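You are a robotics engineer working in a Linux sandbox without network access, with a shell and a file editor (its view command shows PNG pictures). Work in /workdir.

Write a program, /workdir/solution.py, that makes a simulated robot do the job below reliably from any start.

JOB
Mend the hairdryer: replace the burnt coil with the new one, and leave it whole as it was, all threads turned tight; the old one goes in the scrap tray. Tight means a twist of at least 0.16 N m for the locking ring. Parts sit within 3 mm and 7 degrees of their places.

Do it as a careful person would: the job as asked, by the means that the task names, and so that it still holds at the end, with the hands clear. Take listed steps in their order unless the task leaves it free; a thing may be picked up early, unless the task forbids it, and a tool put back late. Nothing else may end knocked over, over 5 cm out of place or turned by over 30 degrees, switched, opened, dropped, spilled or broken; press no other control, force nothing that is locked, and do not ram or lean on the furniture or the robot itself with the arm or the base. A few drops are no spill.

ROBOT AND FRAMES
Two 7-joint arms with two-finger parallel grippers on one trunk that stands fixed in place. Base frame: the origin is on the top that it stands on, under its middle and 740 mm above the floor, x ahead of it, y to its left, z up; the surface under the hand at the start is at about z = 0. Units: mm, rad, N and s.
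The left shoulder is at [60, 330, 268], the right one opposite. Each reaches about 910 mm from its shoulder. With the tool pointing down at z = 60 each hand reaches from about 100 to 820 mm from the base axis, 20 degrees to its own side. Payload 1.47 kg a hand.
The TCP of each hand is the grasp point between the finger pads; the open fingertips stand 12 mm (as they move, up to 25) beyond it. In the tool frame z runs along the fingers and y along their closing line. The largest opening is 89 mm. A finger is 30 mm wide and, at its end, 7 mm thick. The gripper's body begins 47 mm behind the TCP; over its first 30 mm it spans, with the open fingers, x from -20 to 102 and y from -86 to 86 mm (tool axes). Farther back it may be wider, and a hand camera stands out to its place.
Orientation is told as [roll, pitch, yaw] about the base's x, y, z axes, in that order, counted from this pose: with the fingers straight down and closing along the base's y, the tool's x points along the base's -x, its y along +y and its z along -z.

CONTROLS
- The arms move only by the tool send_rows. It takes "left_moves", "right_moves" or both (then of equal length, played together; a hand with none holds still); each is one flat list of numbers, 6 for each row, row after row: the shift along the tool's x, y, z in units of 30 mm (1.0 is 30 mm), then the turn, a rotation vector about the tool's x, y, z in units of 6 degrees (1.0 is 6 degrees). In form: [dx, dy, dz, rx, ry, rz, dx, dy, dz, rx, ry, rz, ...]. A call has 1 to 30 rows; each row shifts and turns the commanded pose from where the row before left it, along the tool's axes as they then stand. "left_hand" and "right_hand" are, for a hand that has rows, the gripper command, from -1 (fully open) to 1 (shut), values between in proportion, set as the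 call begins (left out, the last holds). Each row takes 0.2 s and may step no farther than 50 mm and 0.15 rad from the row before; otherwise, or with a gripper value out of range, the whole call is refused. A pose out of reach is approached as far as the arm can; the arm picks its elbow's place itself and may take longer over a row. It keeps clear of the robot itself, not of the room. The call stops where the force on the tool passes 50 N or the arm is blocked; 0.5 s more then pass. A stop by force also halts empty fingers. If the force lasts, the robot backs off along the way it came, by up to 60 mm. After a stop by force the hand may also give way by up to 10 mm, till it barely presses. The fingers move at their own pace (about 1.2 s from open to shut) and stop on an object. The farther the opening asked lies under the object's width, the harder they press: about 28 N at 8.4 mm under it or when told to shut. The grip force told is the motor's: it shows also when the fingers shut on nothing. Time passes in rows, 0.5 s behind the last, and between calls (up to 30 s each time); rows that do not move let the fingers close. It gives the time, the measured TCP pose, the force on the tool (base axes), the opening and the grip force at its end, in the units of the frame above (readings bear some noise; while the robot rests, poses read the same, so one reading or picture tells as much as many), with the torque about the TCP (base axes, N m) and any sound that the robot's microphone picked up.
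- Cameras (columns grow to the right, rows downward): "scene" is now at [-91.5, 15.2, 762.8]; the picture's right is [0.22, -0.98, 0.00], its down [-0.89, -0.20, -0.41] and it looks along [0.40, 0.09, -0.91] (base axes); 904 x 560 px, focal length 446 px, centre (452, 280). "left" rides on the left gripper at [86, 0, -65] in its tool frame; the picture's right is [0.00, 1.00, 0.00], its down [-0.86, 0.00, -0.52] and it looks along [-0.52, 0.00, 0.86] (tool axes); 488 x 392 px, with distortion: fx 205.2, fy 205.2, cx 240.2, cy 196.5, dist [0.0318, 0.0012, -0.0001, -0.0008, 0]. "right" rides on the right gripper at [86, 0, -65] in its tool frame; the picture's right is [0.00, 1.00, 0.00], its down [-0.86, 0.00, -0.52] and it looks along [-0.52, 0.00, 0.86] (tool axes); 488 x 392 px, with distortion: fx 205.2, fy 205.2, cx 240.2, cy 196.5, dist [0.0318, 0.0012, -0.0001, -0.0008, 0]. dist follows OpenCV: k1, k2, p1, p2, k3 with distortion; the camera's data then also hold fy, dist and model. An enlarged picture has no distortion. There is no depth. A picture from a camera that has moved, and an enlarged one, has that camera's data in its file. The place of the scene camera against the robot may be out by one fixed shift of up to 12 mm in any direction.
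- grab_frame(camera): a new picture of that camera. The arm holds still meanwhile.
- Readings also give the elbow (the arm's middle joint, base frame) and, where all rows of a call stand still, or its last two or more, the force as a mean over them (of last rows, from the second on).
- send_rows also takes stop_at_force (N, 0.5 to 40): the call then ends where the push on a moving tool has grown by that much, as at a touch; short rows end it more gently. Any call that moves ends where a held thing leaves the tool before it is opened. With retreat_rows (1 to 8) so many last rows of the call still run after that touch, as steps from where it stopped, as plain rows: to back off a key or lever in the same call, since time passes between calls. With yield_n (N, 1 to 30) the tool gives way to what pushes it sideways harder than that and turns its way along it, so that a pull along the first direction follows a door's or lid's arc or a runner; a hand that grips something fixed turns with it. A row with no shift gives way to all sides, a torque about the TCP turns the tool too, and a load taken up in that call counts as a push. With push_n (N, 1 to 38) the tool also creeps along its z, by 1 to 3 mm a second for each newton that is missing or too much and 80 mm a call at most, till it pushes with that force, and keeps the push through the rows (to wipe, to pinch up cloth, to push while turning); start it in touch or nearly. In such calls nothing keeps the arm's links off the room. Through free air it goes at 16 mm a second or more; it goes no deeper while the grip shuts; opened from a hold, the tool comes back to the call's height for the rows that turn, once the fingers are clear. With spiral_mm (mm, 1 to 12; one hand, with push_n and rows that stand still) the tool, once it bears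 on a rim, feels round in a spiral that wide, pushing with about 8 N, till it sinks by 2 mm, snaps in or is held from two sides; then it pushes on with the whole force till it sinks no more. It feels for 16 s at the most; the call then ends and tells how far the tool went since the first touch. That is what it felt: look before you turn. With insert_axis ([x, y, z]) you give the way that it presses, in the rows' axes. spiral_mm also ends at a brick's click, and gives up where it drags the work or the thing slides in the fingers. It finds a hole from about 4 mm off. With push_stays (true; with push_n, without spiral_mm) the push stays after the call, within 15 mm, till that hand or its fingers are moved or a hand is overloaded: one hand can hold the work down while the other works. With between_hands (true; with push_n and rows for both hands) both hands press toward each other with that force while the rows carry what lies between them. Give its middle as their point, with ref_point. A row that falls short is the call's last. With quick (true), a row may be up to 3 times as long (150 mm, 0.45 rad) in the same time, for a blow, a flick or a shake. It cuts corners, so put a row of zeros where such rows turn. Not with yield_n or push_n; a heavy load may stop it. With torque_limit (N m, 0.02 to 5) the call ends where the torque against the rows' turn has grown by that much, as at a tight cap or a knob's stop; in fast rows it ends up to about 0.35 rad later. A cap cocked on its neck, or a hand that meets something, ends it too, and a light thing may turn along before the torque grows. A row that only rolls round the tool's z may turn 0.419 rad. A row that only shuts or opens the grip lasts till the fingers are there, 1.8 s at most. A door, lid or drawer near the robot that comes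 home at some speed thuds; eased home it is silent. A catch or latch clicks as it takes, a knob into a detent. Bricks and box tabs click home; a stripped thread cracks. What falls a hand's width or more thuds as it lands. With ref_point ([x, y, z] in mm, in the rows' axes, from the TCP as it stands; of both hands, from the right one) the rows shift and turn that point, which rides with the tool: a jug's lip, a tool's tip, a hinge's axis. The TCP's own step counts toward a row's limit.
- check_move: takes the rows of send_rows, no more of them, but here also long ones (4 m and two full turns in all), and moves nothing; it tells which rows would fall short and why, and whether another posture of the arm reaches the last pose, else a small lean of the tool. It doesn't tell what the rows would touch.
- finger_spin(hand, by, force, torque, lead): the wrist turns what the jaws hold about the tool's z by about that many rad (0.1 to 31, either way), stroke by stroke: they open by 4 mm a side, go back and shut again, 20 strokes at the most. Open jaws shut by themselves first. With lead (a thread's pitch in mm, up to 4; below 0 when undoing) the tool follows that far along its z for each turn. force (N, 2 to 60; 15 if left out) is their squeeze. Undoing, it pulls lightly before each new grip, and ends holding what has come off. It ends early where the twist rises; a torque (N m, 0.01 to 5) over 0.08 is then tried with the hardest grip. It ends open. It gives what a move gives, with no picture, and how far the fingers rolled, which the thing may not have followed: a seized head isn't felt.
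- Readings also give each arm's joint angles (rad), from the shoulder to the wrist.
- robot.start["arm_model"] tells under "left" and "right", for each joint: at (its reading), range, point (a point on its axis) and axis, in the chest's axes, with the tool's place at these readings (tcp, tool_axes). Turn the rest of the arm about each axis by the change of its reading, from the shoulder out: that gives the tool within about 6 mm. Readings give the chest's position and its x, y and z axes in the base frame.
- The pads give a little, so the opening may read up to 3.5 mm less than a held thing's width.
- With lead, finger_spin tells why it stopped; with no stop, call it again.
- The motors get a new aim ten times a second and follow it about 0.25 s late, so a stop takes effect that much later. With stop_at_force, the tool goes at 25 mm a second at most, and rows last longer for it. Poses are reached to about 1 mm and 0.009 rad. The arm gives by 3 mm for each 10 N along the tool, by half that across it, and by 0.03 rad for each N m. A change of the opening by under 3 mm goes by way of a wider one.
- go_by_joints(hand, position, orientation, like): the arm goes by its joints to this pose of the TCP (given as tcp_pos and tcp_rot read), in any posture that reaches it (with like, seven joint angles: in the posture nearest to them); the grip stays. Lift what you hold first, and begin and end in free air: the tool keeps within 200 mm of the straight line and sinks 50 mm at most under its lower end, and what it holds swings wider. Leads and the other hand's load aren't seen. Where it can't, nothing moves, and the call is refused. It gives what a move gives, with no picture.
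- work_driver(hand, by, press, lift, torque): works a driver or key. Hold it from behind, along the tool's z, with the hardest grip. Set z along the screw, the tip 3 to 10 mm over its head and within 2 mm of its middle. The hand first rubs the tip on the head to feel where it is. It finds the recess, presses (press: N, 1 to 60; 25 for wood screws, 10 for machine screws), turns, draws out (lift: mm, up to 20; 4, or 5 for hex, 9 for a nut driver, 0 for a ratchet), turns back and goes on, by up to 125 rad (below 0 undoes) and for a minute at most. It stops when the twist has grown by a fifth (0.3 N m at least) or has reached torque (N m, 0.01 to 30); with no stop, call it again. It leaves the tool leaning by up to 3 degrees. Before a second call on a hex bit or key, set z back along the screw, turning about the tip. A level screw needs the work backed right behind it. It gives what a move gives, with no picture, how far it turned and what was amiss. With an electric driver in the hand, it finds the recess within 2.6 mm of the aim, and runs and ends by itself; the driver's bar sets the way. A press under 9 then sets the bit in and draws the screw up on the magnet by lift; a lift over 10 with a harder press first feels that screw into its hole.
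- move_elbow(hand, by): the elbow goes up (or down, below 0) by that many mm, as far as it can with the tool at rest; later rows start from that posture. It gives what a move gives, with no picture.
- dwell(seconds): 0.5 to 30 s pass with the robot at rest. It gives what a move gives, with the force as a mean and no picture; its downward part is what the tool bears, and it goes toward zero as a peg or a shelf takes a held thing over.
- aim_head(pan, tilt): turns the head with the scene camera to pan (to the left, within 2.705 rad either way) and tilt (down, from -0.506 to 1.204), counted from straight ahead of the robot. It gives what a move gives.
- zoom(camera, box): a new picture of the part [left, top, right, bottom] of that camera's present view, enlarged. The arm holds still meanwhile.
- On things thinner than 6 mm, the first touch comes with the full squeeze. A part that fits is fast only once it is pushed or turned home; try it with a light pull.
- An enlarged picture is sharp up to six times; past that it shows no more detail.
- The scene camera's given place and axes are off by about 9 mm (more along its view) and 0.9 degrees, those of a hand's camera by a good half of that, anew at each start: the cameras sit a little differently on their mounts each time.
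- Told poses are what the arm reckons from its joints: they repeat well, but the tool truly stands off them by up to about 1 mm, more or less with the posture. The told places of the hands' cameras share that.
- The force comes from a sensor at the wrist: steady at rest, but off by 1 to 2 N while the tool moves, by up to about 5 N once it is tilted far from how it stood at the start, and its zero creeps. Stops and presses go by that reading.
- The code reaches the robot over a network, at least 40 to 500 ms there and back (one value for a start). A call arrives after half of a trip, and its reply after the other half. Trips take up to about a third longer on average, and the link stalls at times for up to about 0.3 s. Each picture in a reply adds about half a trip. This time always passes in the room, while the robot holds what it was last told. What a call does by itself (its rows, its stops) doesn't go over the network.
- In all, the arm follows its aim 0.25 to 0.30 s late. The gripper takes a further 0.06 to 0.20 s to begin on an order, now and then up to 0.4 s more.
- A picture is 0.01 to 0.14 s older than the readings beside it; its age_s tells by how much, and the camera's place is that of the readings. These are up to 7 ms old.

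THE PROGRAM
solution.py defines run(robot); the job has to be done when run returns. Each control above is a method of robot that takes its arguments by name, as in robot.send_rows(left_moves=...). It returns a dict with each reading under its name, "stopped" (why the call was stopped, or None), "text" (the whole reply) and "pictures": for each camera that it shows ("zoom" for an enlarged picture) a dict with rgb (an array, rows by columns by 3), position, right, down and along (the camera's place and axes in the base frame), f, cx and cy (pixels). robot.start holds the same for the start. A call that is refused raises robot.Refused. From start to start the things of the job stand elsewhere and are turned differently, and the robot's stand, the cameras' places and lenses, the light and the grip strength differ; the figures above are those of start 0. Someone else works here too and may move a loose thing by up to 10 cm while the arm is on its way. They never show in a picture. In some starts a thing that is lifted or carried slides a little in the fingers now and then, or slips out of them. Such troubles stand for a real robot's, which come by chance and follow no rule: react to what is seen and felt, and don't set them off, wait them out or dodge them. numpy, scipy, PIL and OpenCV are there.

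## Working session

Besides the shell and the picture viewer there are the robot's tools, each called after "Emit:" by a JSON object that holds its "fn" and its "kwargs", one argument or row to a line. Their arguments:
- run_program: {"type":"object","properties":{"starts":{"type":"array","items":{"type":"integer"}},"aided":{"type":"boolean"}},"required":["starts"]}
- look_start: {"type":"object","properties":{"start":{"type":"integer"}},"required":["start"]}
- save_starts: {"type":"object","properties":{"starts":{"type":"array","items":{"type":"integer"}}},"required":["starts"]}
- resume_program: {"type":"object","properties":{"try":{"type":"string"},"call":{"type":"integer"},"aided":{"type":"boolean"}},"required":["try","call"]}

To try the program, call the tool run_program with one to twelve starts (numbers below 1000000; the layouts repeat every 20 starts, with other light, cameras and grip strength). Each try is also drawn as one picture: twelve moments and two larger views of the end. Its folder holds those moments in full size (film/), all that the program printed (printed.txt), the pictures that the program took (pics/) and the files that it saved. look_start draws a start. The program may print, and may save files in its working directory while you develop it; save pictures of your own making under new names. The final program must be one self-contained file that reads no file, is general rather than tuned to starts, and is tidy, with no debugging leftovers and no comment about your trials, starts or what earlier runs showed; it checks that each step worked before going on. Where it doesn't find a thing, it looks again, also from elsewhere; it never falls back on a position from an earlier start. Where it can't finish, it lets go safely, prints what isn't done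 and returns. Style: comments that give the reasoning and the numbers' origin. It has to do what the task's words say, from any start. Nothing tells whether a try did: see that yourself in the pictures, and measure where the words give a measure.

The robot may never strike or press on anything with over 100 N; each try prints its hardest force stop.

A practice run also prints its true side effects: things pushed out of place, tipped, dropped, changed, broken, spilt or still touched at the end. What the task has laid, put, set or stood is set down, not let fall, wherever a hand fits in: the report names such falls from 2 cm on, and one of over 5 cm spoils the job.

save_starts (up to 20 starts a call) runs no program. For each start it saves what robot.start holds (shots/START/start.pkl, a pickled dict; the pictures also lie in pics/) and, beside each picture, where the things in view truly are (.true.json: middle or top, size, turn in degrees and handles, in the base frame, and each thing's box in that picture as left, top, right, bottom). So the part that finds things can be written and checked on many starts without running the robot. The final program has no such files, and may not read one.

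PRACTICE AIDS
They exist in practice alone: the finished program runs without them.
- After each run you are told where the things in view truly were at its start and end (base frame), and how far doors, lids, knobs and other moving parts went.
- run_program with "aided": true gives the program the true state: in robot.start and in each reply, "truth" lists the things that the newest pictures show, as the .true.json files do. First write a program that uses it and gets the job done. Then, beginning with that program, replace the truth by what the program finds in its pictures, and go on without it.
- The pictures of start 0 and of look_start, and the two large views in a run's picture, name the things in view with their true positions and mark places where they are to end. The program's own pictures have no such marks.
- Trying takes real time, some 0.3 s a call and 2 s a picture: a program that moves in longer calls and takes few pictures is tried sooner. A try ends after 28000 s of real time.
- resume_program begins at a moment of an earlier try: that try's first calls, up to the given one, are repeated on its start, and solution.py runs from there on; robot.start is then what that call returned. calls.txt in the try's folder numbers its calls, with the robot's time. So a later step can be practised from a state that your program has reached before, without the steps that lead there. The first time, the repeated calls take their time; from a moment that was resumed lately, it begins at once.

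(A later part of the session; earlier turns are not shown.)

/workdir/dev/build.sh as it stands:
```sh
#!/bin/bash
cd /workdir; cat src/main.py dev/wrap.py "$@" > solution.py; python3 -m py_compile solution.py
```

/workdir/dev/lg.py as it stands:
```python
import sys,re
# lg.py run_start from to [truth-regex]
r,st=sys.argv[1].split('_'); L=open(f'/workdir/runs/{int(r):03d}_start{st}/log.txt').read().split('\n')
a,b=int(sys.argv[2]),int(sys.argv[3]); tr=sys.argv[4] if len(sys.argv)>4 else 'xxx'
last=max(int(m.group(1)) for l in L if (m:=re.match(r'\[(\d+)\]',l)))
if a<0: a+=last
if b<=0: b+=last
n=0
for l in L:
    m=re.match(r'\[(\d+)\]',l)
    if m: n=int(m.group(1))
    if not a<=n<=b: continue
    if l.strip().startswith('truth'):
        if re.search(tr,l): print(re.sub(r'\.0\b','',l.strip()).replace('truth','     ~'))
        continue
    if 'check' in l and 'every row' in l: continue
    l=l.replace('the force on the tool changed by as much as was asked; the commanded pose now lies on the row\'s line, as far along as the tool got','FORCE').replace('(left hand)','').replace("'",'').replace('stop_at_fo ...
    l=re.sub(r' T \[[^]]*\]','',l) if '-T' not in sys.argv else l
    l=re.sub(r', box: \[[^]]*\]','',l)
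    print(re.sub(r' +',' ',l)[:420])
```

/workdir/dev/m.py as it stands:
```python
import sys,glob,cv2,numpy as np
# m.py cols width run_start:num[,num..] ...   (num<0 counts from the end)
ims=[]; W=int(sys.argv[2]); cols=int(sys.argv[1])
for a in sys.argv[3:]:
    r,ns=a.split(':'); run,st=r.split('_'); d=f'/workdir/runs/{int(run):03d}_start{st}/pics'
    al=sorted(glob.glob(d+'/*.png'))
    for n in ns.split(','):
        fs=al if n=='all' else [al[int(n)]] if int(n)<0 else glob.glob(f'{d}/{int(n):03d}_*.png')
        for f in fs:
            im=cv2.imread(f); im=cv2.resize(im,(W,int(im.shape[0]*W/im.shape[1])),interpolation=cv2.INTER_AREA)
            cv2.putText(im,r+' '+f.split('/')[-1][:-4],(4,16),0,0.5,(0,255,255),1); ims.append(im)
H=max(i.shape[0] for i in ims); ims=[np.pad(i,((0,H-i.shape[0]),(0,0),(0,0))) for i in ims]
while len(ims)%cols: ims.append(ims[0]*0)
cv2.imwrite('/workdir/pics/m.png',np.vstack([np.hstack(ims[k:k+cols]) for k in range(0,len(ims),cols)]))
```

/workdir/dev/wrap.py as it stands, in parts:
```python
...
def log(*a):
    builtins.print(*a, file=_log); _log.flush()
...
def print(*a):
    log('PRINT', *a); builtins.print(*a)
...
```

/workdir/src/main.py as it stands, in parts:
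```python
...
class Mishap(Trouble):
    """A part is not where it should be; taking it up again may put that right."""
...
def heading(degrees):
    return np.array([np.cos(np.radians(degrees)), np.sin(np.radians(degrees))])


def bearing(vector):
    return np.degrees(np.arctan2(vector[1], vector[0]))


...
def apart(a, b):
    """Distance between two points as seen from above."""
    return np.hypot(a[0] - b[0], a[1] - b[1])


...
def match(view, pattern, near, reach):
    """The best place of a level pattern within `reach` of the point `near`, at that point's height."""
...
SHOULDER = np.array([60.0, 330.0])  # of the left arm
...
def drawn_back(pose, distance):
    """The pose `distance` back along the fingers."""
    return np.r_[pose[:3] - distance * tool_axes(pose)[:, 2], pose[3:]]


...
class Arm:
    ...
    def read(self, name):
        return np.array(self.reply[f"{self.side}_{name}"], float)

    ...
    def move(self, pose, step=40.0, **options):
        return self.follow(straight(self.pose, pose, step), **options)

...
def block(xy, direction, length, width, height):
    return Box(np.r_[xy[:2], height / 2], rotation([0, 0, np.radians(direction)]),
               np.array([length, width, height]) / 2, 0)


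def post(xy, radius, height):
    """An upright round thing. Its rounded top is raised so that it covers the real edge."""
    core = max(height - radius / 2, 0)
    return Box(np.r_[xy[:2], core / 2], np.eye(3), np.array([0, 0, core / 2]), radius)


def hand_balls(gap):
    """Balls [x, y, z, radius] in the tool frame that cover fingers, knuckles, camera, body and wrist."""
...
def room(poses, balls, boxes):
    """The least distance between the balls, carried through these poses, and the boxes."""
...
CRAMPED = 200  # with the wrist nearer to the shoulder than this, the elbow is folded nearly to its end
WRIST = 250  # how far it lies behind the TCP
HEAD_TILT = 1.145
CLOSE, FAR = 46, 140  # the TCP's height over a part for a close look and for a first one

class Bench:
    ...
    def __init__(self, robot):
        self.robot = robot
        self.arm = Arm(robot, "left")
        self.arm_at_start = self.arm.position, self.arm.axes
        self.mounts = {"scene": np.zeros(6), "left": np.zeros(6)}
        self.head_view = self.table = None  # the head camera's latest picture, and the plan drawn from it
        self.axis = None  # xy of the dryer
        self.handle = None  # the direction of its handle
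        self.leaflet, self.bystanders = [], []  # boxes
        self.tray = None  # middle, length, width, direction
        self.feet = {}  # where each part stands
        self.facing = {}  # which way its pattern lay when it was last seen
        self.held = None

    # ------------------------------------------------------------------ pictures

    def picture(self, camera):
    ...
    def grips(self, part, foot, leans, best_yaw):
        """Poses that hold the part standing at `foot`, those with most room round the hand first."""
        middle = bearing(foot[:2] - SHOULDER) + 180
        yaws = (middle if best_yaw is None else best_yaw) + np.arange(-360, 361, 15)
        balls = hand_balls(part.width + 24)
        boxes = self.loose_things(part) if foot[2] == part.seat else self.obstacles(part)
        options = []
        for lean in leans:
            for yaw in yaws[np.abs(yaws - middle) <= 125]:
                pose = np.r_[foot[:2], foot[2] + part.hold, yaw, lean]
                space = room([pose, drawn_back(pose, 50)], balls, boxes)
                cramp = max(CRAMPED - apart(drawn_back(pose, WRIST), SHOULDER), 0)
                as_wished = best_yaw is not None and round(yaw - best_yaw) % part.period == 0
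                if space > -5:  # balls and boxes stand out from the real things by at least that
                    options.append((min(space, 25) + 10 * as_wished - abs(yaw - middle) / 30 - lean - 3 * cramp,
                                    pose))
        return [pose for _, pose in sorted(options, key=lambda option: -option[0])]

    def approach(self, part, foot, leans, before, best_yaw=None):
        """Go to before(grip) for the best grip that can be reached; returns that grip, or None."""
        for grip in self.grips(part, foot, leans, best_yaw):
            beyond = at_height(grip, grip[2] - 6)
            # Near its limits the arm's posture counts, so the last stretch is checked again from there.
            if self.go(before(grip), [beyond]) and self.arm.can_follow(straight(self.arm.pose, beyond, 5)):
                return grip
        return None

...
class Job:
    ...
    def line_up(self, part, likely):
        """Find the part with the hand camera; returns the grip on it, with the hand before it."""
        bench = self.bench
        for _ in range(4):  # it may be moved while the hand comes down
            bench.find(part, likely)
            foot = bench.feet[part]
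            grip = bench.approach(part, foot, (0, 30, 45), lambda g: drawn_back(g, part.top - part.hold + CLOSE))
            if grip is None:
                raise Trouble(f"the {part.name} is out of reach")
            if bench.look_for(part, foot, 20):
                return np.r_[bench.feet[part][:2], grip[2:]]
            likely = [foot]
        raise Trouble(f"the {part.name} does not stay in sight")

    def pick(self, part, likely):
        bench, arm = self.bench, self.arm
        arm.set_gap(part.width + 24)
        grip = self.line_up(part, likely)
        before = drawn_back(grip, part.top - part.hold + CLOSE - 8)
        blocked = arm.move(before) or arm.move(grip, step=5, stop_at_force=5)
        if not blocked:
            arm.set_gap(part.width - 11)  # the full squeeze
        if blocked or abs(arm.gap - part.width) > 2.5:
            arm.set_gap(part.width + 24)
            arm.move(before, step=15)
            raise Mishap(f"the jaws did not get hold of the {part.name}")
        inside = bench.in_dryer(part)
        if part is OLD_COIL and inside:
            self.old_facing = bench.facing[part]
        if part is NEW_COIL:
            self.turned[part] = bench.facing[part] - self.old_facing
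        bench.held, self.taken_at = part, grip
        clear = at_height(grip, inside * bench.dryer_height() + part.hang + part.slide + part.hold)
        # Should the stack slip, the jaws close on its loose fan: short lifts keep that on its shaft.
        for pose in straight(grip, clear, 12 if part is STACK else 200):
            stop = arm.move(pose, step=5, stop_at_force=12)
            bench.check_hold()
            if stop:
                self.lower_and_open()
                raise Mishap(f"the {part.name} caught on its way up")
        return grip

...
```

Emit:
{"fn": "run_program", "kwargs": {
  "starts": [1,13,14,17,0,5,12,20,21,23,27,31],
  "aided": true
}}

```text
start 1: the program ran to its end; ended at 536 s after 317 calls; force stops 0; side effects: none; picture: runs/026_start1/film.png
truly, at the start (base frame, mm): coil middle [91.0, 150.0, 27.0], turned -108.0 degrees; rear shell middle [350.0, 173.0, 114.0], turned -135.0 degrees; locking ring middle [350.0, 173.0, 74.0], turned -135.0 degrees; scrap top [235.0, -58.0, 4.0], turned -25.0 degrees; leaflet middle [562.0, -34.0, 133.0], turned -135.0 degrees; scrap tray middle [235.0, -58.0, 15.0], turned -25.0 degrees; jam pot middle [385.0, 477.0, 18.0], turned -149.0 degrees
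truly, at the end (base frame, mm): coil middle [351.0, 174.0, 72.0], turned -14.0 degrees; heat shield middle [351.0, 173.0, 77.0], turned -134.0 degrees; fan motor middle [351.0, 173.0, 123.0], turned -131.0 degrees; fan wheel middle [350.0, 173.0, 138.0], turned -132.0 degrees; rear shell middle [350.0, 173.0, 114.0], turned -134.0 degrees; locking ring middle [350.0, 173.0, 74.0], turned -47.0 degrees; burnt coil middle [236.0, -59.0, 31.0], turned -168.0 degrees; scrap top [235.0, -58.0, 4.0], turned -25.0 degrees; jam pot middle [385.0, 477.0, 18.0], turned -149.0 degrees
The locking ring took a twist of 0.41 N m.
The hairdryer is mended, and the burnt coil is in the scrap tray.

start 13: the program ran to its end; ended at 568 s after 349 calls; force stops 0; side effects: none; picture: runs/026_start13/film.png
truly, at the start (base frame, mm): coil middle [152.0, 260.0, 27.0], turned -101.0 degrees; rear shell middle [279.0, 173.0, 114.0], turned -135.0 degrees; locking ring middle [279.0, 173.0, 74.0], turned -135.0 degrees; scrap top [60.0, -145.0, 4.0], turned -135.0 degrees; leaflet middle [541.0, 58.0, 133.0], turned -131.0 degrees; jam pot middle [315.0, 477.0, 18.0], turned -148.0 degrees
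truly, at the end (base frame, mm): coil middle [280.0, 173.0, 72.0], turned -138.0 degrees; rear shell middle [280.0, 173.0, 114.0], turned -136.0 degrees; locking ring middle [279.0, 173.0, 74.0], turned -120.0 degrees; burnt coil middle [61.0, -145.0, 31.0], turned -159.0 degrees; scrap top [60.0, -145.0, 4.0], turned -135.0 degrees; jam pot middle [315.0, 477.0, 18.0], turned -148.0 degrees
The locking ring took a twist of 0.56 N m.
The hairdryer is mended, and the burnt coil is in the scrap tray.

start 14: the program ran to its end; ended at 647 s after 322 calls; force stops 0; side effects: none; picture: runs/026_start14/film.png
truly, at the start (base frame, mm): coil middle [97.0, 65.0, 27.0], turned -53.0 degrees; rear shell middle [279.0, 173.0, 114.0], turned -135.0 degrees; locking ring middle [279.0, 173.0, 74.0], turned -135.0 degrees; scrap top [60.0, -145.0, 4.0], turned -135.0 degrees; leaflet middle [466.0, 20.0, 133.0], turned -141.0 degrees; jam pot middle [315.0, 477.0, 18.0], turned -149.0 degrees
truly, at the end (base frame, mm): coil middle [280.0, 173.0, 72.0], turned -77.0 degrees; rear shell middle [280.0, 173.0, 114.0], turned -136.0 degrees; locking ring middle [279.0, 173.0, 74.0], turned -100.0 degrees; burnt coil middle [61.0, -145.0, 31.0], turned -159.0 degrees; scrap top [60.0, -145.0, 4.0], turned -135.0 degrees; jam pot middle [315.0, 477.0, 18.0], turned -149.0 degrees
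The locking ring took a twist of 0.54 N m.
The hairdryer is mended, and the burnt coil is in the scrap tray.

start 17: the program ran to its end; ended at 474 s after 316 calls; force stops 0; side effects: none; picture: runs/026_start17/film.png
truly, at the start (base frame, mm): coil middle [26.0, 135.0, 27.0], turned 143.0 degrees; rear shell middle [279.0, 173.0, 114.0], turned -135.0 degrees; locking ring middle [279.0, 173.0, 74.0], turned -135.0 degrees; scrap top [60.0, -145.0, 4.0], turned -135.0 degrees; leaflet middle [538.0, 17.0, 133.0], turned -136.0 degrees; jam pot middle [315.0, 477.0, 18.0], turned -149.0 degrees
truly, at the end (base frame, mm): rear shell middle [279.0, 173.0, 114.0], turned -136.0 degrees; locking ring middle [279.0, 173.0, 74.0], turned -132.0 degrees; burnt coil middle [61.0, -146.0, 31.0], turned -159.0 degrees; scrap top [60.0, -145.0, 4.0], turned -135.0 degrees; jam pot middle [315.0, 477.0, 18.0], turned -149.0 degrees
The locking ring took a twist of 0.47 N m.
The hairdryer is mended, and the burnt coil is in the scrap tray.

start 0: the program ran to its end; ended at 344 s after 245 calls; force stops 0; side effects: none; picture: runs/026_start0/film.png
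truly, at the start (base frame, mm): coil middle [162.0, 265.0, 27.0], turned -152.0 degrees; rear shell middle [315.0, 279.0, 114.0], turned -135.0 degrees; locking ring middle [315.0, 279.0, 74.0], turned -135.0 degrees; scrap top [150.0, 32.0, 4.0], turned 53.0 degrees; leaflet middle [438.0, -40.0, 133.0], turned -127.0 degrees; jam pot middle [350.0, 583.0, 18.0], turned -149.0 degrees; scrap tray middle [150.0, 32.0, 15.0], turned 53.0 degrees
truly, at the end (base frame, mm): coil middle [162.0, 265.0, 27.0], turned -152.0 degrees; heat shield middle [430.0, 247.0, 28.0], turned -141.0 degrees; fan motor middle [430.0, 247.0, 74.0], turned -137.0 degrees; fan wheel middle [430.0, 247.0, 89.0], turned -138.0 degrees; rear shell middle [347.0, 394.0, 39.0], turned -111.0 degrees; locking ring middle [347.0, 394.0, 9.0], turned -14.0 degrees; burnt coil middle [150.0, 31.0, 31.0], turned 163.0 degrees; scrap top [150.0, 32.0, 4.0], turned 53.0 degrees; scrap tray middle [150.0, 32.0, 15.0], turned 53.0 degrees; leaflet middle [438.0, -40.0, 133.0], turned -127.0 degrees
Stopped: the new coil is out of reach.
Not done: fit the new coil; put back heat shield, motor and fan; put on the rear shell; tighten the locking ring.

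start 5: the program ran to its end; ended at 622 s after 322 calls; force stops 0; side effects: none; picture: runs/026_start5/film.png
truly, at the start (base frame, mm): coil middle [169.0, 255.0, 27.0], turned 132.0 degrees; rear shell middle [350.0, 173.0, 114.0], turned -135.0 degrees; locking ring middle [350.0, 173.0, 74.0], turned -135.0 degrees; scrap top [131.0, -145.0, 4.0], turned -135.0 degrees; leaflet middle [581.0, 79.0, 133.0], turned -142.0 degrees; jam pot middle [385.0, 477.0, 18.0], turned -149.0 degrees
truly, at the end (base frame, mm): coil middle [350.0, 173.0, 72.0], turned -135.0 degrees; rear shell middle [350.0, 173.0, 114.0], turned -134.0 degrees; locking ring middle [350.0, 173.0, 74.0], turned -47.0 degrees; burnt coil middle [130.0, -147.0, 31.0], turned 172.0 degrees; scrap top [131.0, -145.0, 4.0], turned -135.0 degrees; jam pot middle [385.0, 477.0, 18.0], turned -149.0 degrees
The locking ring took a twist of 0.66 N m.
The hairdryer is mended, and the burnt coil is in the scrap tray.

start 12: the program ran to its end; ended at 533 s after 319 calls; force stops 0; side effects: none; picture: runs/026_start12/film.png
truly, at the start (base frame, mm): coil middle [85.0, 58.0, 27.0], turned 129.0 degrees; rear shell middle [315.0, 209.0, 114.0], turned -135.0 degrees; locking ring middle [315.0, 209.0, 74.0], turned -135.0 degrees; scrap top [95.0, -110.0, 4.0], turned -135.0 degrees; leaflet middle [523.0, -37.0, 133.0], turned -148.0 degrees; jam pot middle [350.0, 513.0, 18.0], turned -149.0 degrees
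truly, at the end (base frame, mm): coil middle [315.0, 209.0, 72.0], turned 165.0 degrees; heat shield middle [315.0, 209.0, 77.0], turned -134.0 degrees; fan motor middle [315.0, 209.0, 123.0], turned -134.0 degrees; fan wheel middle [315.0, 209.0, 138.0], turned -134.0 degrees; rear shell middle [315.0, 209.0, 114.0], turned -134.0 degrees; locking ring middle [315.0, 209.0, 74.0], turned -44.0 degrees; burnt coil middle [96.0, -109.0, 31.0], turned 165.0 degrees; scrap top [95.0, -110.0, 4.0], turned -135.0 degrees; jam pot middle [350.0, 513.0, 18.0], turned -149.0 degrees
The locking ring took a twist of 0.45 N m.
The hairdryer is mended, and the burnt coil is in the scrap tray.

start 20: the program ran to its end; ended at 269 s after 239 calls; force stops 0; side effects: none; picture: runs/026_start20/film.png
truly, at the start (base frame, mm): coil middle [162.0, 265.0, 27.0], turned -152.0 degrees; rear shell middle [315.0, 279.0, 114.0], turned -135.0 degrees; locking ring middle [315.0, 279.0, 74.0], turned -135.0 degrees; scrap top [150.0, 32.0, 4.0], turned 53.0 degrees; leaflet middle [438.0, -40.0, 133.0], turned -127.0 degrees; jam pot middle [350.0, 583.0, 18.0], turned -149.0 degrees; scrap tray middle [150.0, 32.0, 15.0], turned 53.0 degrees
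truly, at the end (base frame, mm): coil middle [162.0, 265.0, 27.0], turned -152.0 degrees; heat shield middle [454.0, 280.0, 28.0], turned -132.0 degrees; fan motor middle [454.0, 280.0, 74.0], turned -132.0 degrees; fan wheel middle [454.0, 280.0, 89.0], turned -132.0 degrees; rear shell middle [346.0, 395.0, 39.0], turned -111.0 degrees; locking ring middle [346.0, 395.0, 9.0], turned -110.0 degrees; burnt coil middle [150.0, 32.0, 31.0], turned 163.0 degrees; scrap top [150.0, 32.0, 4.0], turned 53.0 degrees; scrap tray middle [150.0, 32.0, 15.0], turned 53.0 degrees; leaflet middle [438.0, -40.0, 133.0], turned -127.0 degrees
Stopped: the new coil is out of reach.
Not done: fit the new coil; put back heat shield, motor and fan; put on the rear shell; tighten the locking ring.

start 21: the program ran to its end; ended at 520 s after 312 calls; force stops 0; side effects: none; picture: runs/026_start21/film.png
truly, at the start (base frame, mm): coil middle [91.0, 150.0, 27.0], turned -108.0 degrees; rear shell middle [350.0, 173.0, 114.0], turned -135.0 degrees; locking ring middle [350.0, 173.0, 74.0], turned -135.0 degrees; scrap top [235.0, -58.0, 4.0], turned -25.0 degrees; leaflet middle [562.0, -34.0, 133.0], turned -135.0 degrees; jam pot middle [385.0, 477.0, 18.0], turned -149.0 degrees; scrap tray middle [235.0, -58.0, 15.0], turned -25.0 degrees
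truly, at the end (base frame, mm): coil middle [351.0, 173.0, 72.0], turned -16.0 degrees; heat shield middle [350.0, 173.0, 77.0], turned -134.0 degrees; fan motor middle [350.0, 173.0, 123.0], turned -134.0 degrees; fan wheel middle [350.0, 173.0, 138.0], turned -134.0 degrees; rear shell middle [351.0, 173.0, 114.0], turned -135.0 degrees; locking ring middle [350.0, 173.0, 74.0], turned -137.0 degrees; burnt coil middle [237.0, -59.0, 31.0], turned -172.0 degrees; scrap top [235.0, -58.0, 4.0], turned -25.0 degrees; jam pot middle [385.0, 477.0, 18.0], turned -149.0 degrees
The locking ring took a twist of 0.52 N m.
The hairdryer is mended, and the burnt coil is in the scrap tray.

start 23: the program ran to its end; ended at 496 s after 294 calls; force stops 0; side effects: none; picture: runs/026_start23/film.png
truly, at the start (base frame, mm): coil middle [278.0, 34.0, 27.0], turned 180.0 degrees; rear shell middle [385.0, 209.0, 114.0], turned -135.0 degrees; locking ring middle [385.0, 209.0, 74.0], turned -135.0 degrees; scrap top [166.0, -110.0, 4.0], turned -135.0 degrees; leaflet middle [588.0, -21.0, 133.0], turned -148.0 degrees; scrap tray middle [166.0, -110.0, 15.0], turned -135.0 degrees; jam pot middle [421.0, 513.0, 18.0], turned -149.0 degrees
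truly, at the end (base frame, mm): coil middle [385.0, 208.0, 72.0], turned -76.0 degrees; heat shield middle [386.0, 209.0, 77.0], turned -135.0 degrees; fan motor middle [386.0, 209.0, 123.0], turned -135.0 degrees; fan wheel middle [386.0, 209.0, 138.0], turned -135.0 degrees; rear shell middle [386.0, 208.0, 114.0], turned -136.0 degrees; locking ring middle [385.0, 209.0, 74.0], turned -135.0 degrees; burnt coil middle [168.0, -112.0, 31.0], turned 169.0 degrees; scrap top [166.0, -110.0, 4.0], turned -135.0 degrees; jam pot middle [421.0, 513.0, 18.0], turned -149.0 degrees
The locking ring took a twist of 0.41 N m.
The hairdryer is mended, and the burnt coil is in the scrap tray.

start 27: the simulator could not run this start; take another

start 31: the program ran to its end; ended at 493 s after 303 calls; force stops 0; side effects: none; picture: runs/026_start31/film.png
truly, at the start (base frame, mm): coil middle [356.0, 107.0, 27.0], turned -141.0 degrees; rear shell middle [350.0, 244.0, 114.0], turned -135.0 degrees; locking ring middle [350.0, 244.0, 74.0], turned -135.0 degrees; scrap top [218.0, 7.0, 4.0], turned 152.0 degrees; jam pot middle [385.0, 548.0, 18.0], turned -149.0 degrees; leaflet middle [599.0, 62.0, 133.0], turned -130.0 degrees; scrap tray middle [218.0, 7.0, 15.0], turned 152.0 degrees
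truly, at the end (base frame, mm): coil middle [350.0, 244.0, 72.0], turned -137.0 degrees; heat shield middle [350.0, 244.0, 77.0], turned -136.0 degrees; fan motor middle [350.0, 244.0, 123.0], turned -136.0 degrees; fan wheel middle [350.0, 244.0, 138.0], turned -136.0 degrees; rear shell middle [350.0, 244.0, 114.0], turned -135.0 degrees; locking ring middle [350.0, 244.0, 74.0], turned -43.0 degrees; burnt coil middle [219.0, 6.0, 31.0], turned 177.0 degrees; scrap top [218.0, 7.0, 4.0], turned 152.0 degrees; jam pot middle [385.0, 548.0, 18.0], turned -149.0 degrees
The locking ring took a twist of 0.47 N m.
The hairdryer is mended, and the burnt coil is in the scrap tray.
```

```bash
cd /workdir; python3 dev/lg.py 26_20 170 0 'xx' | cut -c1-210 | sed 's/left hand would fall short//' | awk 'NR<14 || NR>52' ; python3 dev/m.py 2 700 26_20:-1,-2
```

```text
[170] check approach/go/can_follow : row 12 (row 12: the arm would meet the robots body; short by 26.0 mm and 0.0 rad; no clear posture reaches the last pose from here)
[171] check approach/go/can_follow : row 16 (row 16: the arm would meet the robots body; short by 26.0 mm and 0.0 rad; no clear posture reaches the last pose from here)
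[172] check approach/go/can_follow : row 21 (row 21: the arm would meet the robots body; short by 45.0 mm and 0.0 rad; no clear posture reaches the last pose from here)
[173] check approach/go/can_follow : row 22 (row 22: the arm would meet the robots body; short by 45.0 mm and 0.0 rad; no clear posture reaches the last pose from here)
[174] check approach/go/can_follow : row 23 (row 23: the arm would meet the robots body; short by 33.0 mm and 0.0 rad; no clear posture reaches the last pose from here)
[175] check approach/go/can_follow : row 24 (row 24: the arm would meet the robots body; short by 31.0 mm and 0.0 rad; no clear posture reaches the last pose from here)
[176] check approach/go/can_follow : row 13 (row 13: the arm would meet the robots body; short by 13.0 mm and 0.0 rad; no clear posture reaches the last pose from here;
[177] check approach/go/can_follow : row 17 (row 17: the arm would meet the robots body; short by 13.0 mm and 0.0 rad; no clear posture reaches the last pose from here;
[178] check approach/go/can_follow : row 16 (row 16: the arm would meet the robots body; short by 41.0 mm and 0.0 rad; no clear posture reaches the last pose from here)
[179] check approach/go/can_follow : row 17 (row 17: the arm would meet the robots body; short by 43.0 mm and 0.0 rad; no clear posture reaches the last pose from here)
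[180] check approach/go/can_follow : row 14 (row 14: the arm would meet the robots body; short by 18.0 mm and 0.0 rad; no clear posture reaches the last pose from here)
[181] check approach/go/can_follow : row 17 (row 17: the arm would meet the robots body; short by 18.0 mm and 0.0 rad; no clear posture reaches the last pose from here)
[182] check approach/go/can_follow : row 21 (row 21: the arm would meet the robots body; short by 16.0 mm and 0.0 rad; no clear posture reaches the last pose from here)
[222] check approach/go/can_follow : row 14, 17, 18, 19 (row 14: the arm would meet the robots body; short by 7.0 mm and 0.105 rad; no clear posture reaches the last po
[223] check approach/go/can_follow : row 15, 17, 19, 20 (row 15: the arm would meet the robots body; short by 9.0 mm and 0.035 rad; no clear posture reaches the last po
[224] check approach/go/can_follow : row 6, 7, 9, 10, 11, 12 (row 6: the arm would meet the robots body; short by 5.0 mm and 0.035 rad; no clear posture reaches the las
[225] check approach/go/can_follow : row 12, 14, 15, 16, 17 (row 12: the arm would meet the robots body; short by 24.0 mm and 0.052 rad; no clear posture reaches the la
[226] check approach/go/can_follow : row 17, 18, 19, 20, 21, 22, 23 (row 17: the arm would meet the robots body; short by 6.0 mm and 0.122 rad; no clear posture reaches
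[227] check approach/go/can_follow : row 18, 20, 21, 22, 23 (row 18: the arm would meet the robots body; short by 23.0 mm and 0.122 rad; no clear posture reaches the la
[228] check approach/go/can_follow : row 10, 11, 13, 14, 15, 16 (row 10: the arm would meet the robots body; short by 5.0 mm and 0.07 rad; no clear posture reaches the 
[229] check approach/go/can_follow : row 14, 19 (row 14: the arm would meet the robots body; short by 24.0 mm and 0.087 rad; no clear posture reaches the last pose from
[230] check approach/go/can_follow : row 15, 16, 18, 21 (row 15: the arm would meet the robots body; short by 4.0 mm and 0.07 rad; no clear posture reaches the last pos
[231] check approach/go/can_follow : row 16, 18, 19, 20, 21 (row 16: the arm would meet the robots body; short by 15.0 mm and 0.07 rad; no clear posture reaches the las
[232] check approach/go/can_follow : row 8, 9, 11, 12, 13, 14 (row 8: the arm would meet the robots body; short by 6.0 mm and 0.07 rad; no clear posture reaches the las
[233] check approach/go/can_follow : row 13, 16, 17, 18 (row 13: the arm would meet the robots body; short by 27.0 mm and 0.07 rad; no clear posture reaches the last po
[234] check approach/go/can_follow : row 19, 20, 21, 22, 23, 24, 25, 26, 27 (row 19: the arm would meet the robots body; short by 6.0 mm and 0.122 rad; no clear posture
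[235] check approach/go/can_follow : row 21, 22, 23, 28 (row 21: the arm would meet the robots body; short by 10.0 mm and 0.07 rad; no clear posture reaches the last po
[236] check approach/go/can_follow : row 10, 11, 12, 14, 17 (row 10: the arm would meet the robots body; short by 8.0 mm and 0.105 rad; no clear posture reaches the las
[237] check approach/go/can_follow : row 12, 13, 15, 16, 17, 18 (row 12: the arm would meet the robots body; short by 7.0 mm and 0.035 rad; no clear posture reaches the
PRINT Stopped: the new coil is out of reach.
PRINT Not done: fit the new coil; put back heat shield, motor and fan; put on the rear shell; tighten the locking ring.
[238] let_go/set_gap n=1 {g: -0.59} t=262.6 [199.6 153.2 193.9] [ 0.1 -0.2 108. ] F [-0.2, 0.7, 0.3] gap 70.9 0.0 
[239] let_go n=13 {saf: 15} t=268.5 [198.6 153.1 323.5] [ 0.1 -0.1 108.1] F [-0.1, 0.3, 0.0] gap 70.9 0.1 
```

View /workdir/pics/m.png

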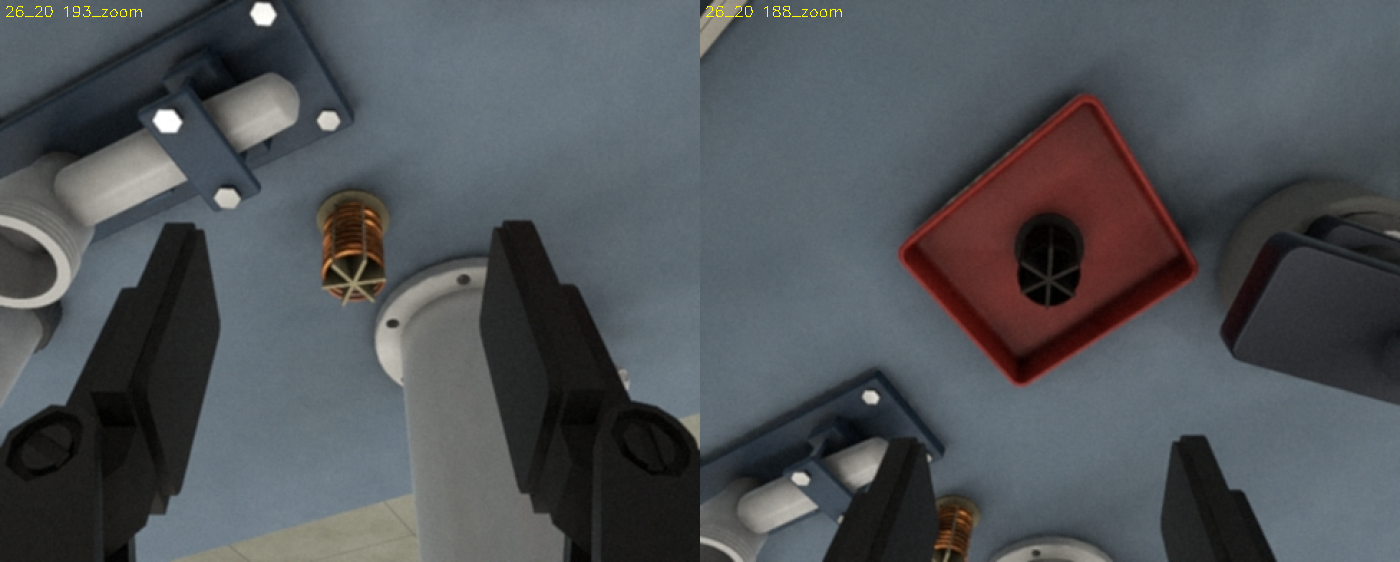

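```bash
cd /workdir && cat > dev/r2.py <<'E'
import sys; sys.path.insert(0,'/workdir/src'); from main import *
axis=np.array([315.,279]); handle=-135
fixture = block(axis + 95 * heading(handle), handle, 140, 70, 66)
boxes=[post(axis,28,75),fixture]
foot=np.array([162.,265,0]); mid=bearing(foot[:2]-SHOULDER)+180
balls=hand_balls(57)
for lean in (0,15,20,30,45):
    print(lean,[ (t,round(room([np.r_[foot[:2],59,mid+t,lean]],balls,boxes))) for t in range(-90,91,15)])
E
python3 dev/r2.py; python3 dev/lg.py 26_20 150 222 'xx' | grep check | sed 's/left hand would fall short//; s/the arm would meet//; s/check approach.go.can_follow//' | cut -c1-100 | awk 'NR%2==1' | head -40
```

```text
0 [(-90, 12), (-75, 15), (-60, 20), (-45, 27), (-30, 35), (-15, 35), (0, 35), (15, 30), (30, 22), (45, 16), (60, 13), (75, 11), (90, 12)]
15 [(-90, 11), (-75, 13), (-60, 18), (-45, 11), (-30, 10), (-15, 10), (0, 10), (15, 10), (30, 10), (45, 11), (60, 11), (75, 11), (90, 12)]
20 [(-90, 10), (-75, 12), (-60, 14), (-45, 3), (-30, 1), (-15, 1), (0, 1), (15, 1), (30, 1), (45, 2), (60, 11), (75, 11), (90, 13)]
30 [(-90, 10), (-75, 11), (-60, 7), (-45, -12), (-30, -17), (-15, -17), (0, -17), (15, -17), (30, -17), (45, -16), (60, 6), (75, 10), (90, 13)]
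45 [(-90, 6), (-75, 5), (-60, 5), (-45, -16), (-30, -28), (-15, -28), (0, -28), (15, -28), (30, -28), (45, -24), (60, 4), (75, 7), (90, 12)]
[164]  : row 10 (row 10:  the robots body; short by 15.0 mm and 0.0 rad; no clear posture reaches th
[166]  : row 19 (row 19:  the robots body; short by 19.0 mm and 0.0 rad; no clear posture reaches th
[168]  : row 24, 25 (row 24:  the robots body; short by 17.0 mm and 0.0 rad; no clear posture reache
[170]  : row 12 (row 12:  the robots body; short by 26.0 mm and 0.0 rad; no clear posture reaches th
[172]  : row 21 (row 21:  the robots body; short by 45.0 mm and 0.0 rad; no clear posture reaches th
[174]  : row 23 (row 23:  the robots body; short by 33.0 mm and 0.0 rad; no clear posture reaches th
[176]  : row 13 (row 13:  the robots body; short by 13.0 mm and 0.0 rad; no clear posture reaches th
[178]  : row 16 (row 16:  the robots body; short by 41.0 mm and 0.0 rad; no clear posture reaches th
[180]  : row 14 (row 14:  the robots body; short by 18.0 mm and 0.0 rad; no clear posture reaches th
[182]  : row 21 (row 21:  the robots body; short by 16.0 mm and 0.0 rad; no clear posture reaches th
[184]  : row 21, 22, 23, 24, 25, 26, 27 (row 21:  the robots body; short by 5.0 mm and 0.105 rad; no
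[186]  : row 11, 12, 13, 14, 15, 16, 17 (row 11:  the robots body; short by 3.0 mm and 0.035 rad; no
[188]  : row 19, 20, 21, 22, 23 (row 19:  the robots body; short by 9.0 mm and 0.0 rad; no clear pos
[190]  : row 9, 10, 11, 12, 13 (row 9:  the robots body; short by 9.0 mm and 0.0 rad; no clear postu
[192]  : row 21, 22, 23, 24, 25, 26, 27, 28, 29 (row 21:  the robots body; short by 6.0 mm and 0.122
[194]  : row 12, 13, 14, 15, 16, 17, 18, 19 (row 12:  the robots body; short by 9.0 mm and 0.122 rad
[196]  : row 19, 20, 21, 22, 23, 24, 25 (row 19:  the robots body; short by 5.0 mm and 0.105 rad; no
[198]  : row 10, 11, 12, 13, 14, 15 (row 10:  the robots body; short by 11.0 mm and 0.122 rad; no cl
[200]  : row 6, 9, 10, 11 (row 6:  the robots body; short by 4.0 mm and 0.017 rad; no clear posture 
[202]  : row 7, 8, 9 (row 7:  the robots body; short by 22.0 mm and 0.0 rad; no clear posture reache
[204]  : row 8, 11, 12, 13 (row 8:  the robots body; short by 4.0 mm and 0.035 rad; no clear posture
[206]  : row 4, 7, 8, 9 (row 4:  the robots body; short by 7.0 mm and 0.017 rad; no clear posture re
[208]  : row 8, 9 (row 8: joint 2, 4 at its end (1 is at the shoulder); short by 18.0 mm and 0.0 rad
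[210]  : row 13, 14, 15 (row 13:  the robots body; short by 24.0 mm and 0.0 rad; no clear posture re
[212]  : row 4, 8, 9 (row 4:  the robots body; short by 7.0 mm and 0.017 rad; no clear posture reach
[214]  : row 20, 21, 22, 23, 24, 25, 26, 27 (row 20:  the robots body; short by 5.0 mm and 0.122 rad
[216]  : row 15, 16, 17 (row 15:  the robots body; short by 24.0 mm and 0.0 rad; no clear posture re
[218]  : row 5, 7, 8, 9, 10 (row 5:  the robots body; short by 12.0 mm and 0.07 rad; no clear postur
[220]  : row 17, 18, 19, 20, 22, 23, 24, 25 (row 17:  the robots body; short by 6.0 mm and 0.122 rad
[222]  : row 14, 17, 18, 19 (row 14:  the robots body; short by 7.0 mm and 0.105 rad; no clear postu
```

```bash
cd /workdir && python3 - <<'E'
s=open('src/main.py').read()
a=s.index('        options = []\n        for lean in leans:'); b=s.index('    def approach(')
s=s[:a]+'''        options = []
        for lean in leans:
            for yaw in yaws[np.abs(yaws - middle) <= 125]:
                pose = np.r_[foot[:2], foot[2] + part.hold, yaw, lean]
                space = room([pose], balls, boxes)
                # Balls and boxes stand out from the real things, and the last 30 mm go by feel.
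                if space < -15 or room([drawn_back(pose, 30), drawn_back(pose, 60)], balls, boxes) < 0:
                    continue
                cramp = max(CRAMPED - apart(drawn_back(pose, WRIST), SHOULDER), 0)
                as_wished = best_yaw is not None and round(yaw - best_yaw) % part.period == 0
                failed = sum(np.abs(pose - other).max() < 20 for other in self.failed_grips)
                merit = min(space, 25) + 4 * min(space, 0) + 10 * as_wished - 50 * failed
                options.append((merit - abs(yaw - middle) / 30 - max(lean, 25) * (lean > 0) - 3 * cramp, pose))
        return [pose for _, pose in sorted(options, key=lambda option: -option[0])]

'''+s[b:]
s=s.replace('''        self.held = None

    # ------------------------------------------------------------------ pictures''','''        self.held = None
        self.failed_grips = []

    # ------------------------------------------------------------------ pictures''')
s=s.replace('''            arm.move(before, step=15)
            raise Mishap(f"the jaws did not get hold''','''            arm.move(before, step=15)
            bench.failed_grips.append(grip)
            raise Mishap(f"the jaws did not get hold''')
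s=s.replace('''bench.approach(part, foot, (0, 30, 45), lambda''','''bench.approach(part, foot, LEANS, lambda''')
s=s.replace('''HEAD_TILT = 1.145
''','''LEANS = (0, 14, 21, 30, 45)  # a leaning hand reaches nearer to the shoulder
HEAD_TILT = 1.145
''')
open('src/main.py','w').write(s)
E
dev/build.sh; cat > dev/st.py <<'E'
import sys,re,glob,numpy as np
for run in sys.argv[1:]:
  for d in sorted(glob.glob(f'/workdir/runs/{int(run):03d}_*')):
    try: L=open(d+'/log.txt').read().split('\n')
    except: continue
    sc=[];res=[];ctx='';truth={};spir=0;F=0;touch=[];checks=0;creep=0;oor=0
    for l in L:
        if m:=re.match(r'\[\d+\] (.*)',l):
            ctx=m[1]
            if ctx.startswith('check'): checks+=1; continue
            if 'zoom' in ctx or 'grab' in ctx: truth={}
            if 'spiral_mm' in l: spir+=1
            if 'out of reach' in l: oor+=1
            if 'twist_home/swing' in l and 'open_and' not in l: creep+=1
            if f:=re.search(r' F \[(.*?)\]',l): F=max(F,np.linalg.norm(eval(f[1])))
            if re.search(r'put/lower ',l): touch.append(round(float(re.search(r't=\S+ \[(.*?)\]',l)[1].split()[2])))
        elif m:=re.match(r'\s+match (\w+) (\S+) \[(.*?)\]',l):
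            if 'look_for' in ctx: sc.append(float(m[2]))
            if 'stands_at' in ctx:
                res.append(np.array(m[3].split(),float))
    ins=[p for p in res if p[2] in (99,145,153)]
    cal=[l for l in L if 'ring' in l and 'truth' in l][0]; ax=np.array(eval(re.search(r'\[.*?\]',cal)[0]))[:2] if cal else 0
    print(d[14:],'minscore',min(sc) if sc else None,'res',[round(float(np.hypot(*(p[:2]-ax))),1) for p in ins],'touch',touch,'spir',spir,'F',round(F),'chk',checks,'oor',oor,'creep',creep,[l[6:60] for l in L if l.startswith('PRINT') and 'mended' not in l and 'twist of' not in l])
E
python3 dev/st.py 23 26
```

```text
023_start1 minscore 0.63 res [] touch [] spir 0 F 4 chk 21 oor 8 creep 0 ['Once more: the jaws did not get hold of the new coil.', 'Once more: the jaws did not get hold of the new coil.', 'Once more: the jaws did not get hold of the new coil.', 'Once more: the jaws did not get hold of the new coil.', 'Stopped: the new coil cannot be brought to its place.', 'Not done: fit the new coil; put back heat shield, moto']
023_start10 minscore 0.5 res [1.1, 1.3, 0.6, 0.4] touch [] spir 0 F 6 chk 35 oor 0 creep 2 []
023_start13 minscore 0.19 res [] touch [] spir 0 F 8 chk 86 oor 0 creep 0 ['Stopped: the burnt coil is not to be seen standing any', 'Not done: put the burnt coil in the scrap tray; fit th']
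023_start14 minscore 0.19 res [] touch [] spir 0 F 5 chk 81 oor 0 creep 0 ['Stopped: the burnt coil is not to be seen standing any', 'Not done: put the burnt coil in the scrap tray; fit th']
023_start16 minscore 0.63 res [2.1, 2.1, 1.3, 1.3] touch [] spir 0 F 5 chk 23 oor 0 creep 2 []
023_start17 minscore 0.22 res [] touch [] spir 0 F 7 chk 74 oor 0 creep 0 ['Stopped: the new coil is not to be seen standing anywh', 'Not done: fit the new coil; put back heat shield, moto']
023_start18 minscore 0.61 res [0.2, 1.3, 1.0, 0.7] touch [] spir 2 F 8 chk 23 oor 0 creep 3 []
023_start19 minscore 0.61 res [2.3, 0.6, 1.6, 1.4] touch [] spir 0 F 10 chk 23 oor 0 creep 2 []
026_start0 minscore 0.56 res [] touch [65, 59, 71] spir 0 F 7 chk 100 oor 0 creep 0 ['Stopped: the new coil is out of reach.', 'Not done: fit the new coil; put back heat shield, moto']
026_start1 minscore 0.57 res [1.1, 0.8, 0.8, 1.2] touch [65, 61, 66, 59, 104, 107, 163, 140] spir 0 F 12 chk 49 oor 0 creep 5 []
026_start12 minscore 0.58 res [1.1, 0.6, 1.1, 0.9] touch [65, 58, 63, 59, 104, 107, 163, 140] spir 0 F 8 chk 49 oor 0 creep 3 []
026_start13 minscore 0.52 res [0.4, 0.7, 0.4, 0.7] touch [65, 58, 63, 60, 104, 107, 163, 140] spir 0 F 8 chk 83 oor 0 creep 1 []
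026_start14 minscore 0.5 res [0.7, 2.0, 1.4, 1.3] touch [65, 59, 63, 105, 107, 163, 140] spir 0 F 5 chk 60 oor 0 creep 3 []
026_start17 minscore 0.63 res [1.3, 0.4, 0.6, 0.8] touch [64, 58, 63, 104, 107, 162, 140] spir 0 F 7 chk 60 oor 0 creep 13 []
026_start20 minscore 0.59 res [] touch [65, 58, 63] spir 0 F 7 chk 100 oor 0 creep 0 ['Stopped: the new coil is out of reach.', 'Not done: fit the new coil; put back heat shield, moto']
026_start21 minscore 0.57 res [0.7, 0.2, 0.4, 0.7] touch [65, 59, 64, 59, 104, 108, 163, 139] spir 0 F 7 chk 49 oor 0 creep 2 []
026_start23 minscore 0.58 res [0.8, 0.3, 0.6, 0.6] touch [65, 59, 63, 104, 108, 163, 139] spir 0 F 5 chk 44 oor 0 creep 2 []
026_start31 minscore 0.6 res [0.5, 0.3, 0.3, 0.6] touch [65, 58, 63, 104, 107, 163, 140] spir 0 F 9 chk 44 oor 0 creep 10 []
026_start5 minscore 0.51 res [1.1, 1.1, 0.9, 1.3] touch [65, 69, 63, 59, 105, 107, 163, 140] spir 0 F 10 chk 49 oor 0 creep 10 []
```

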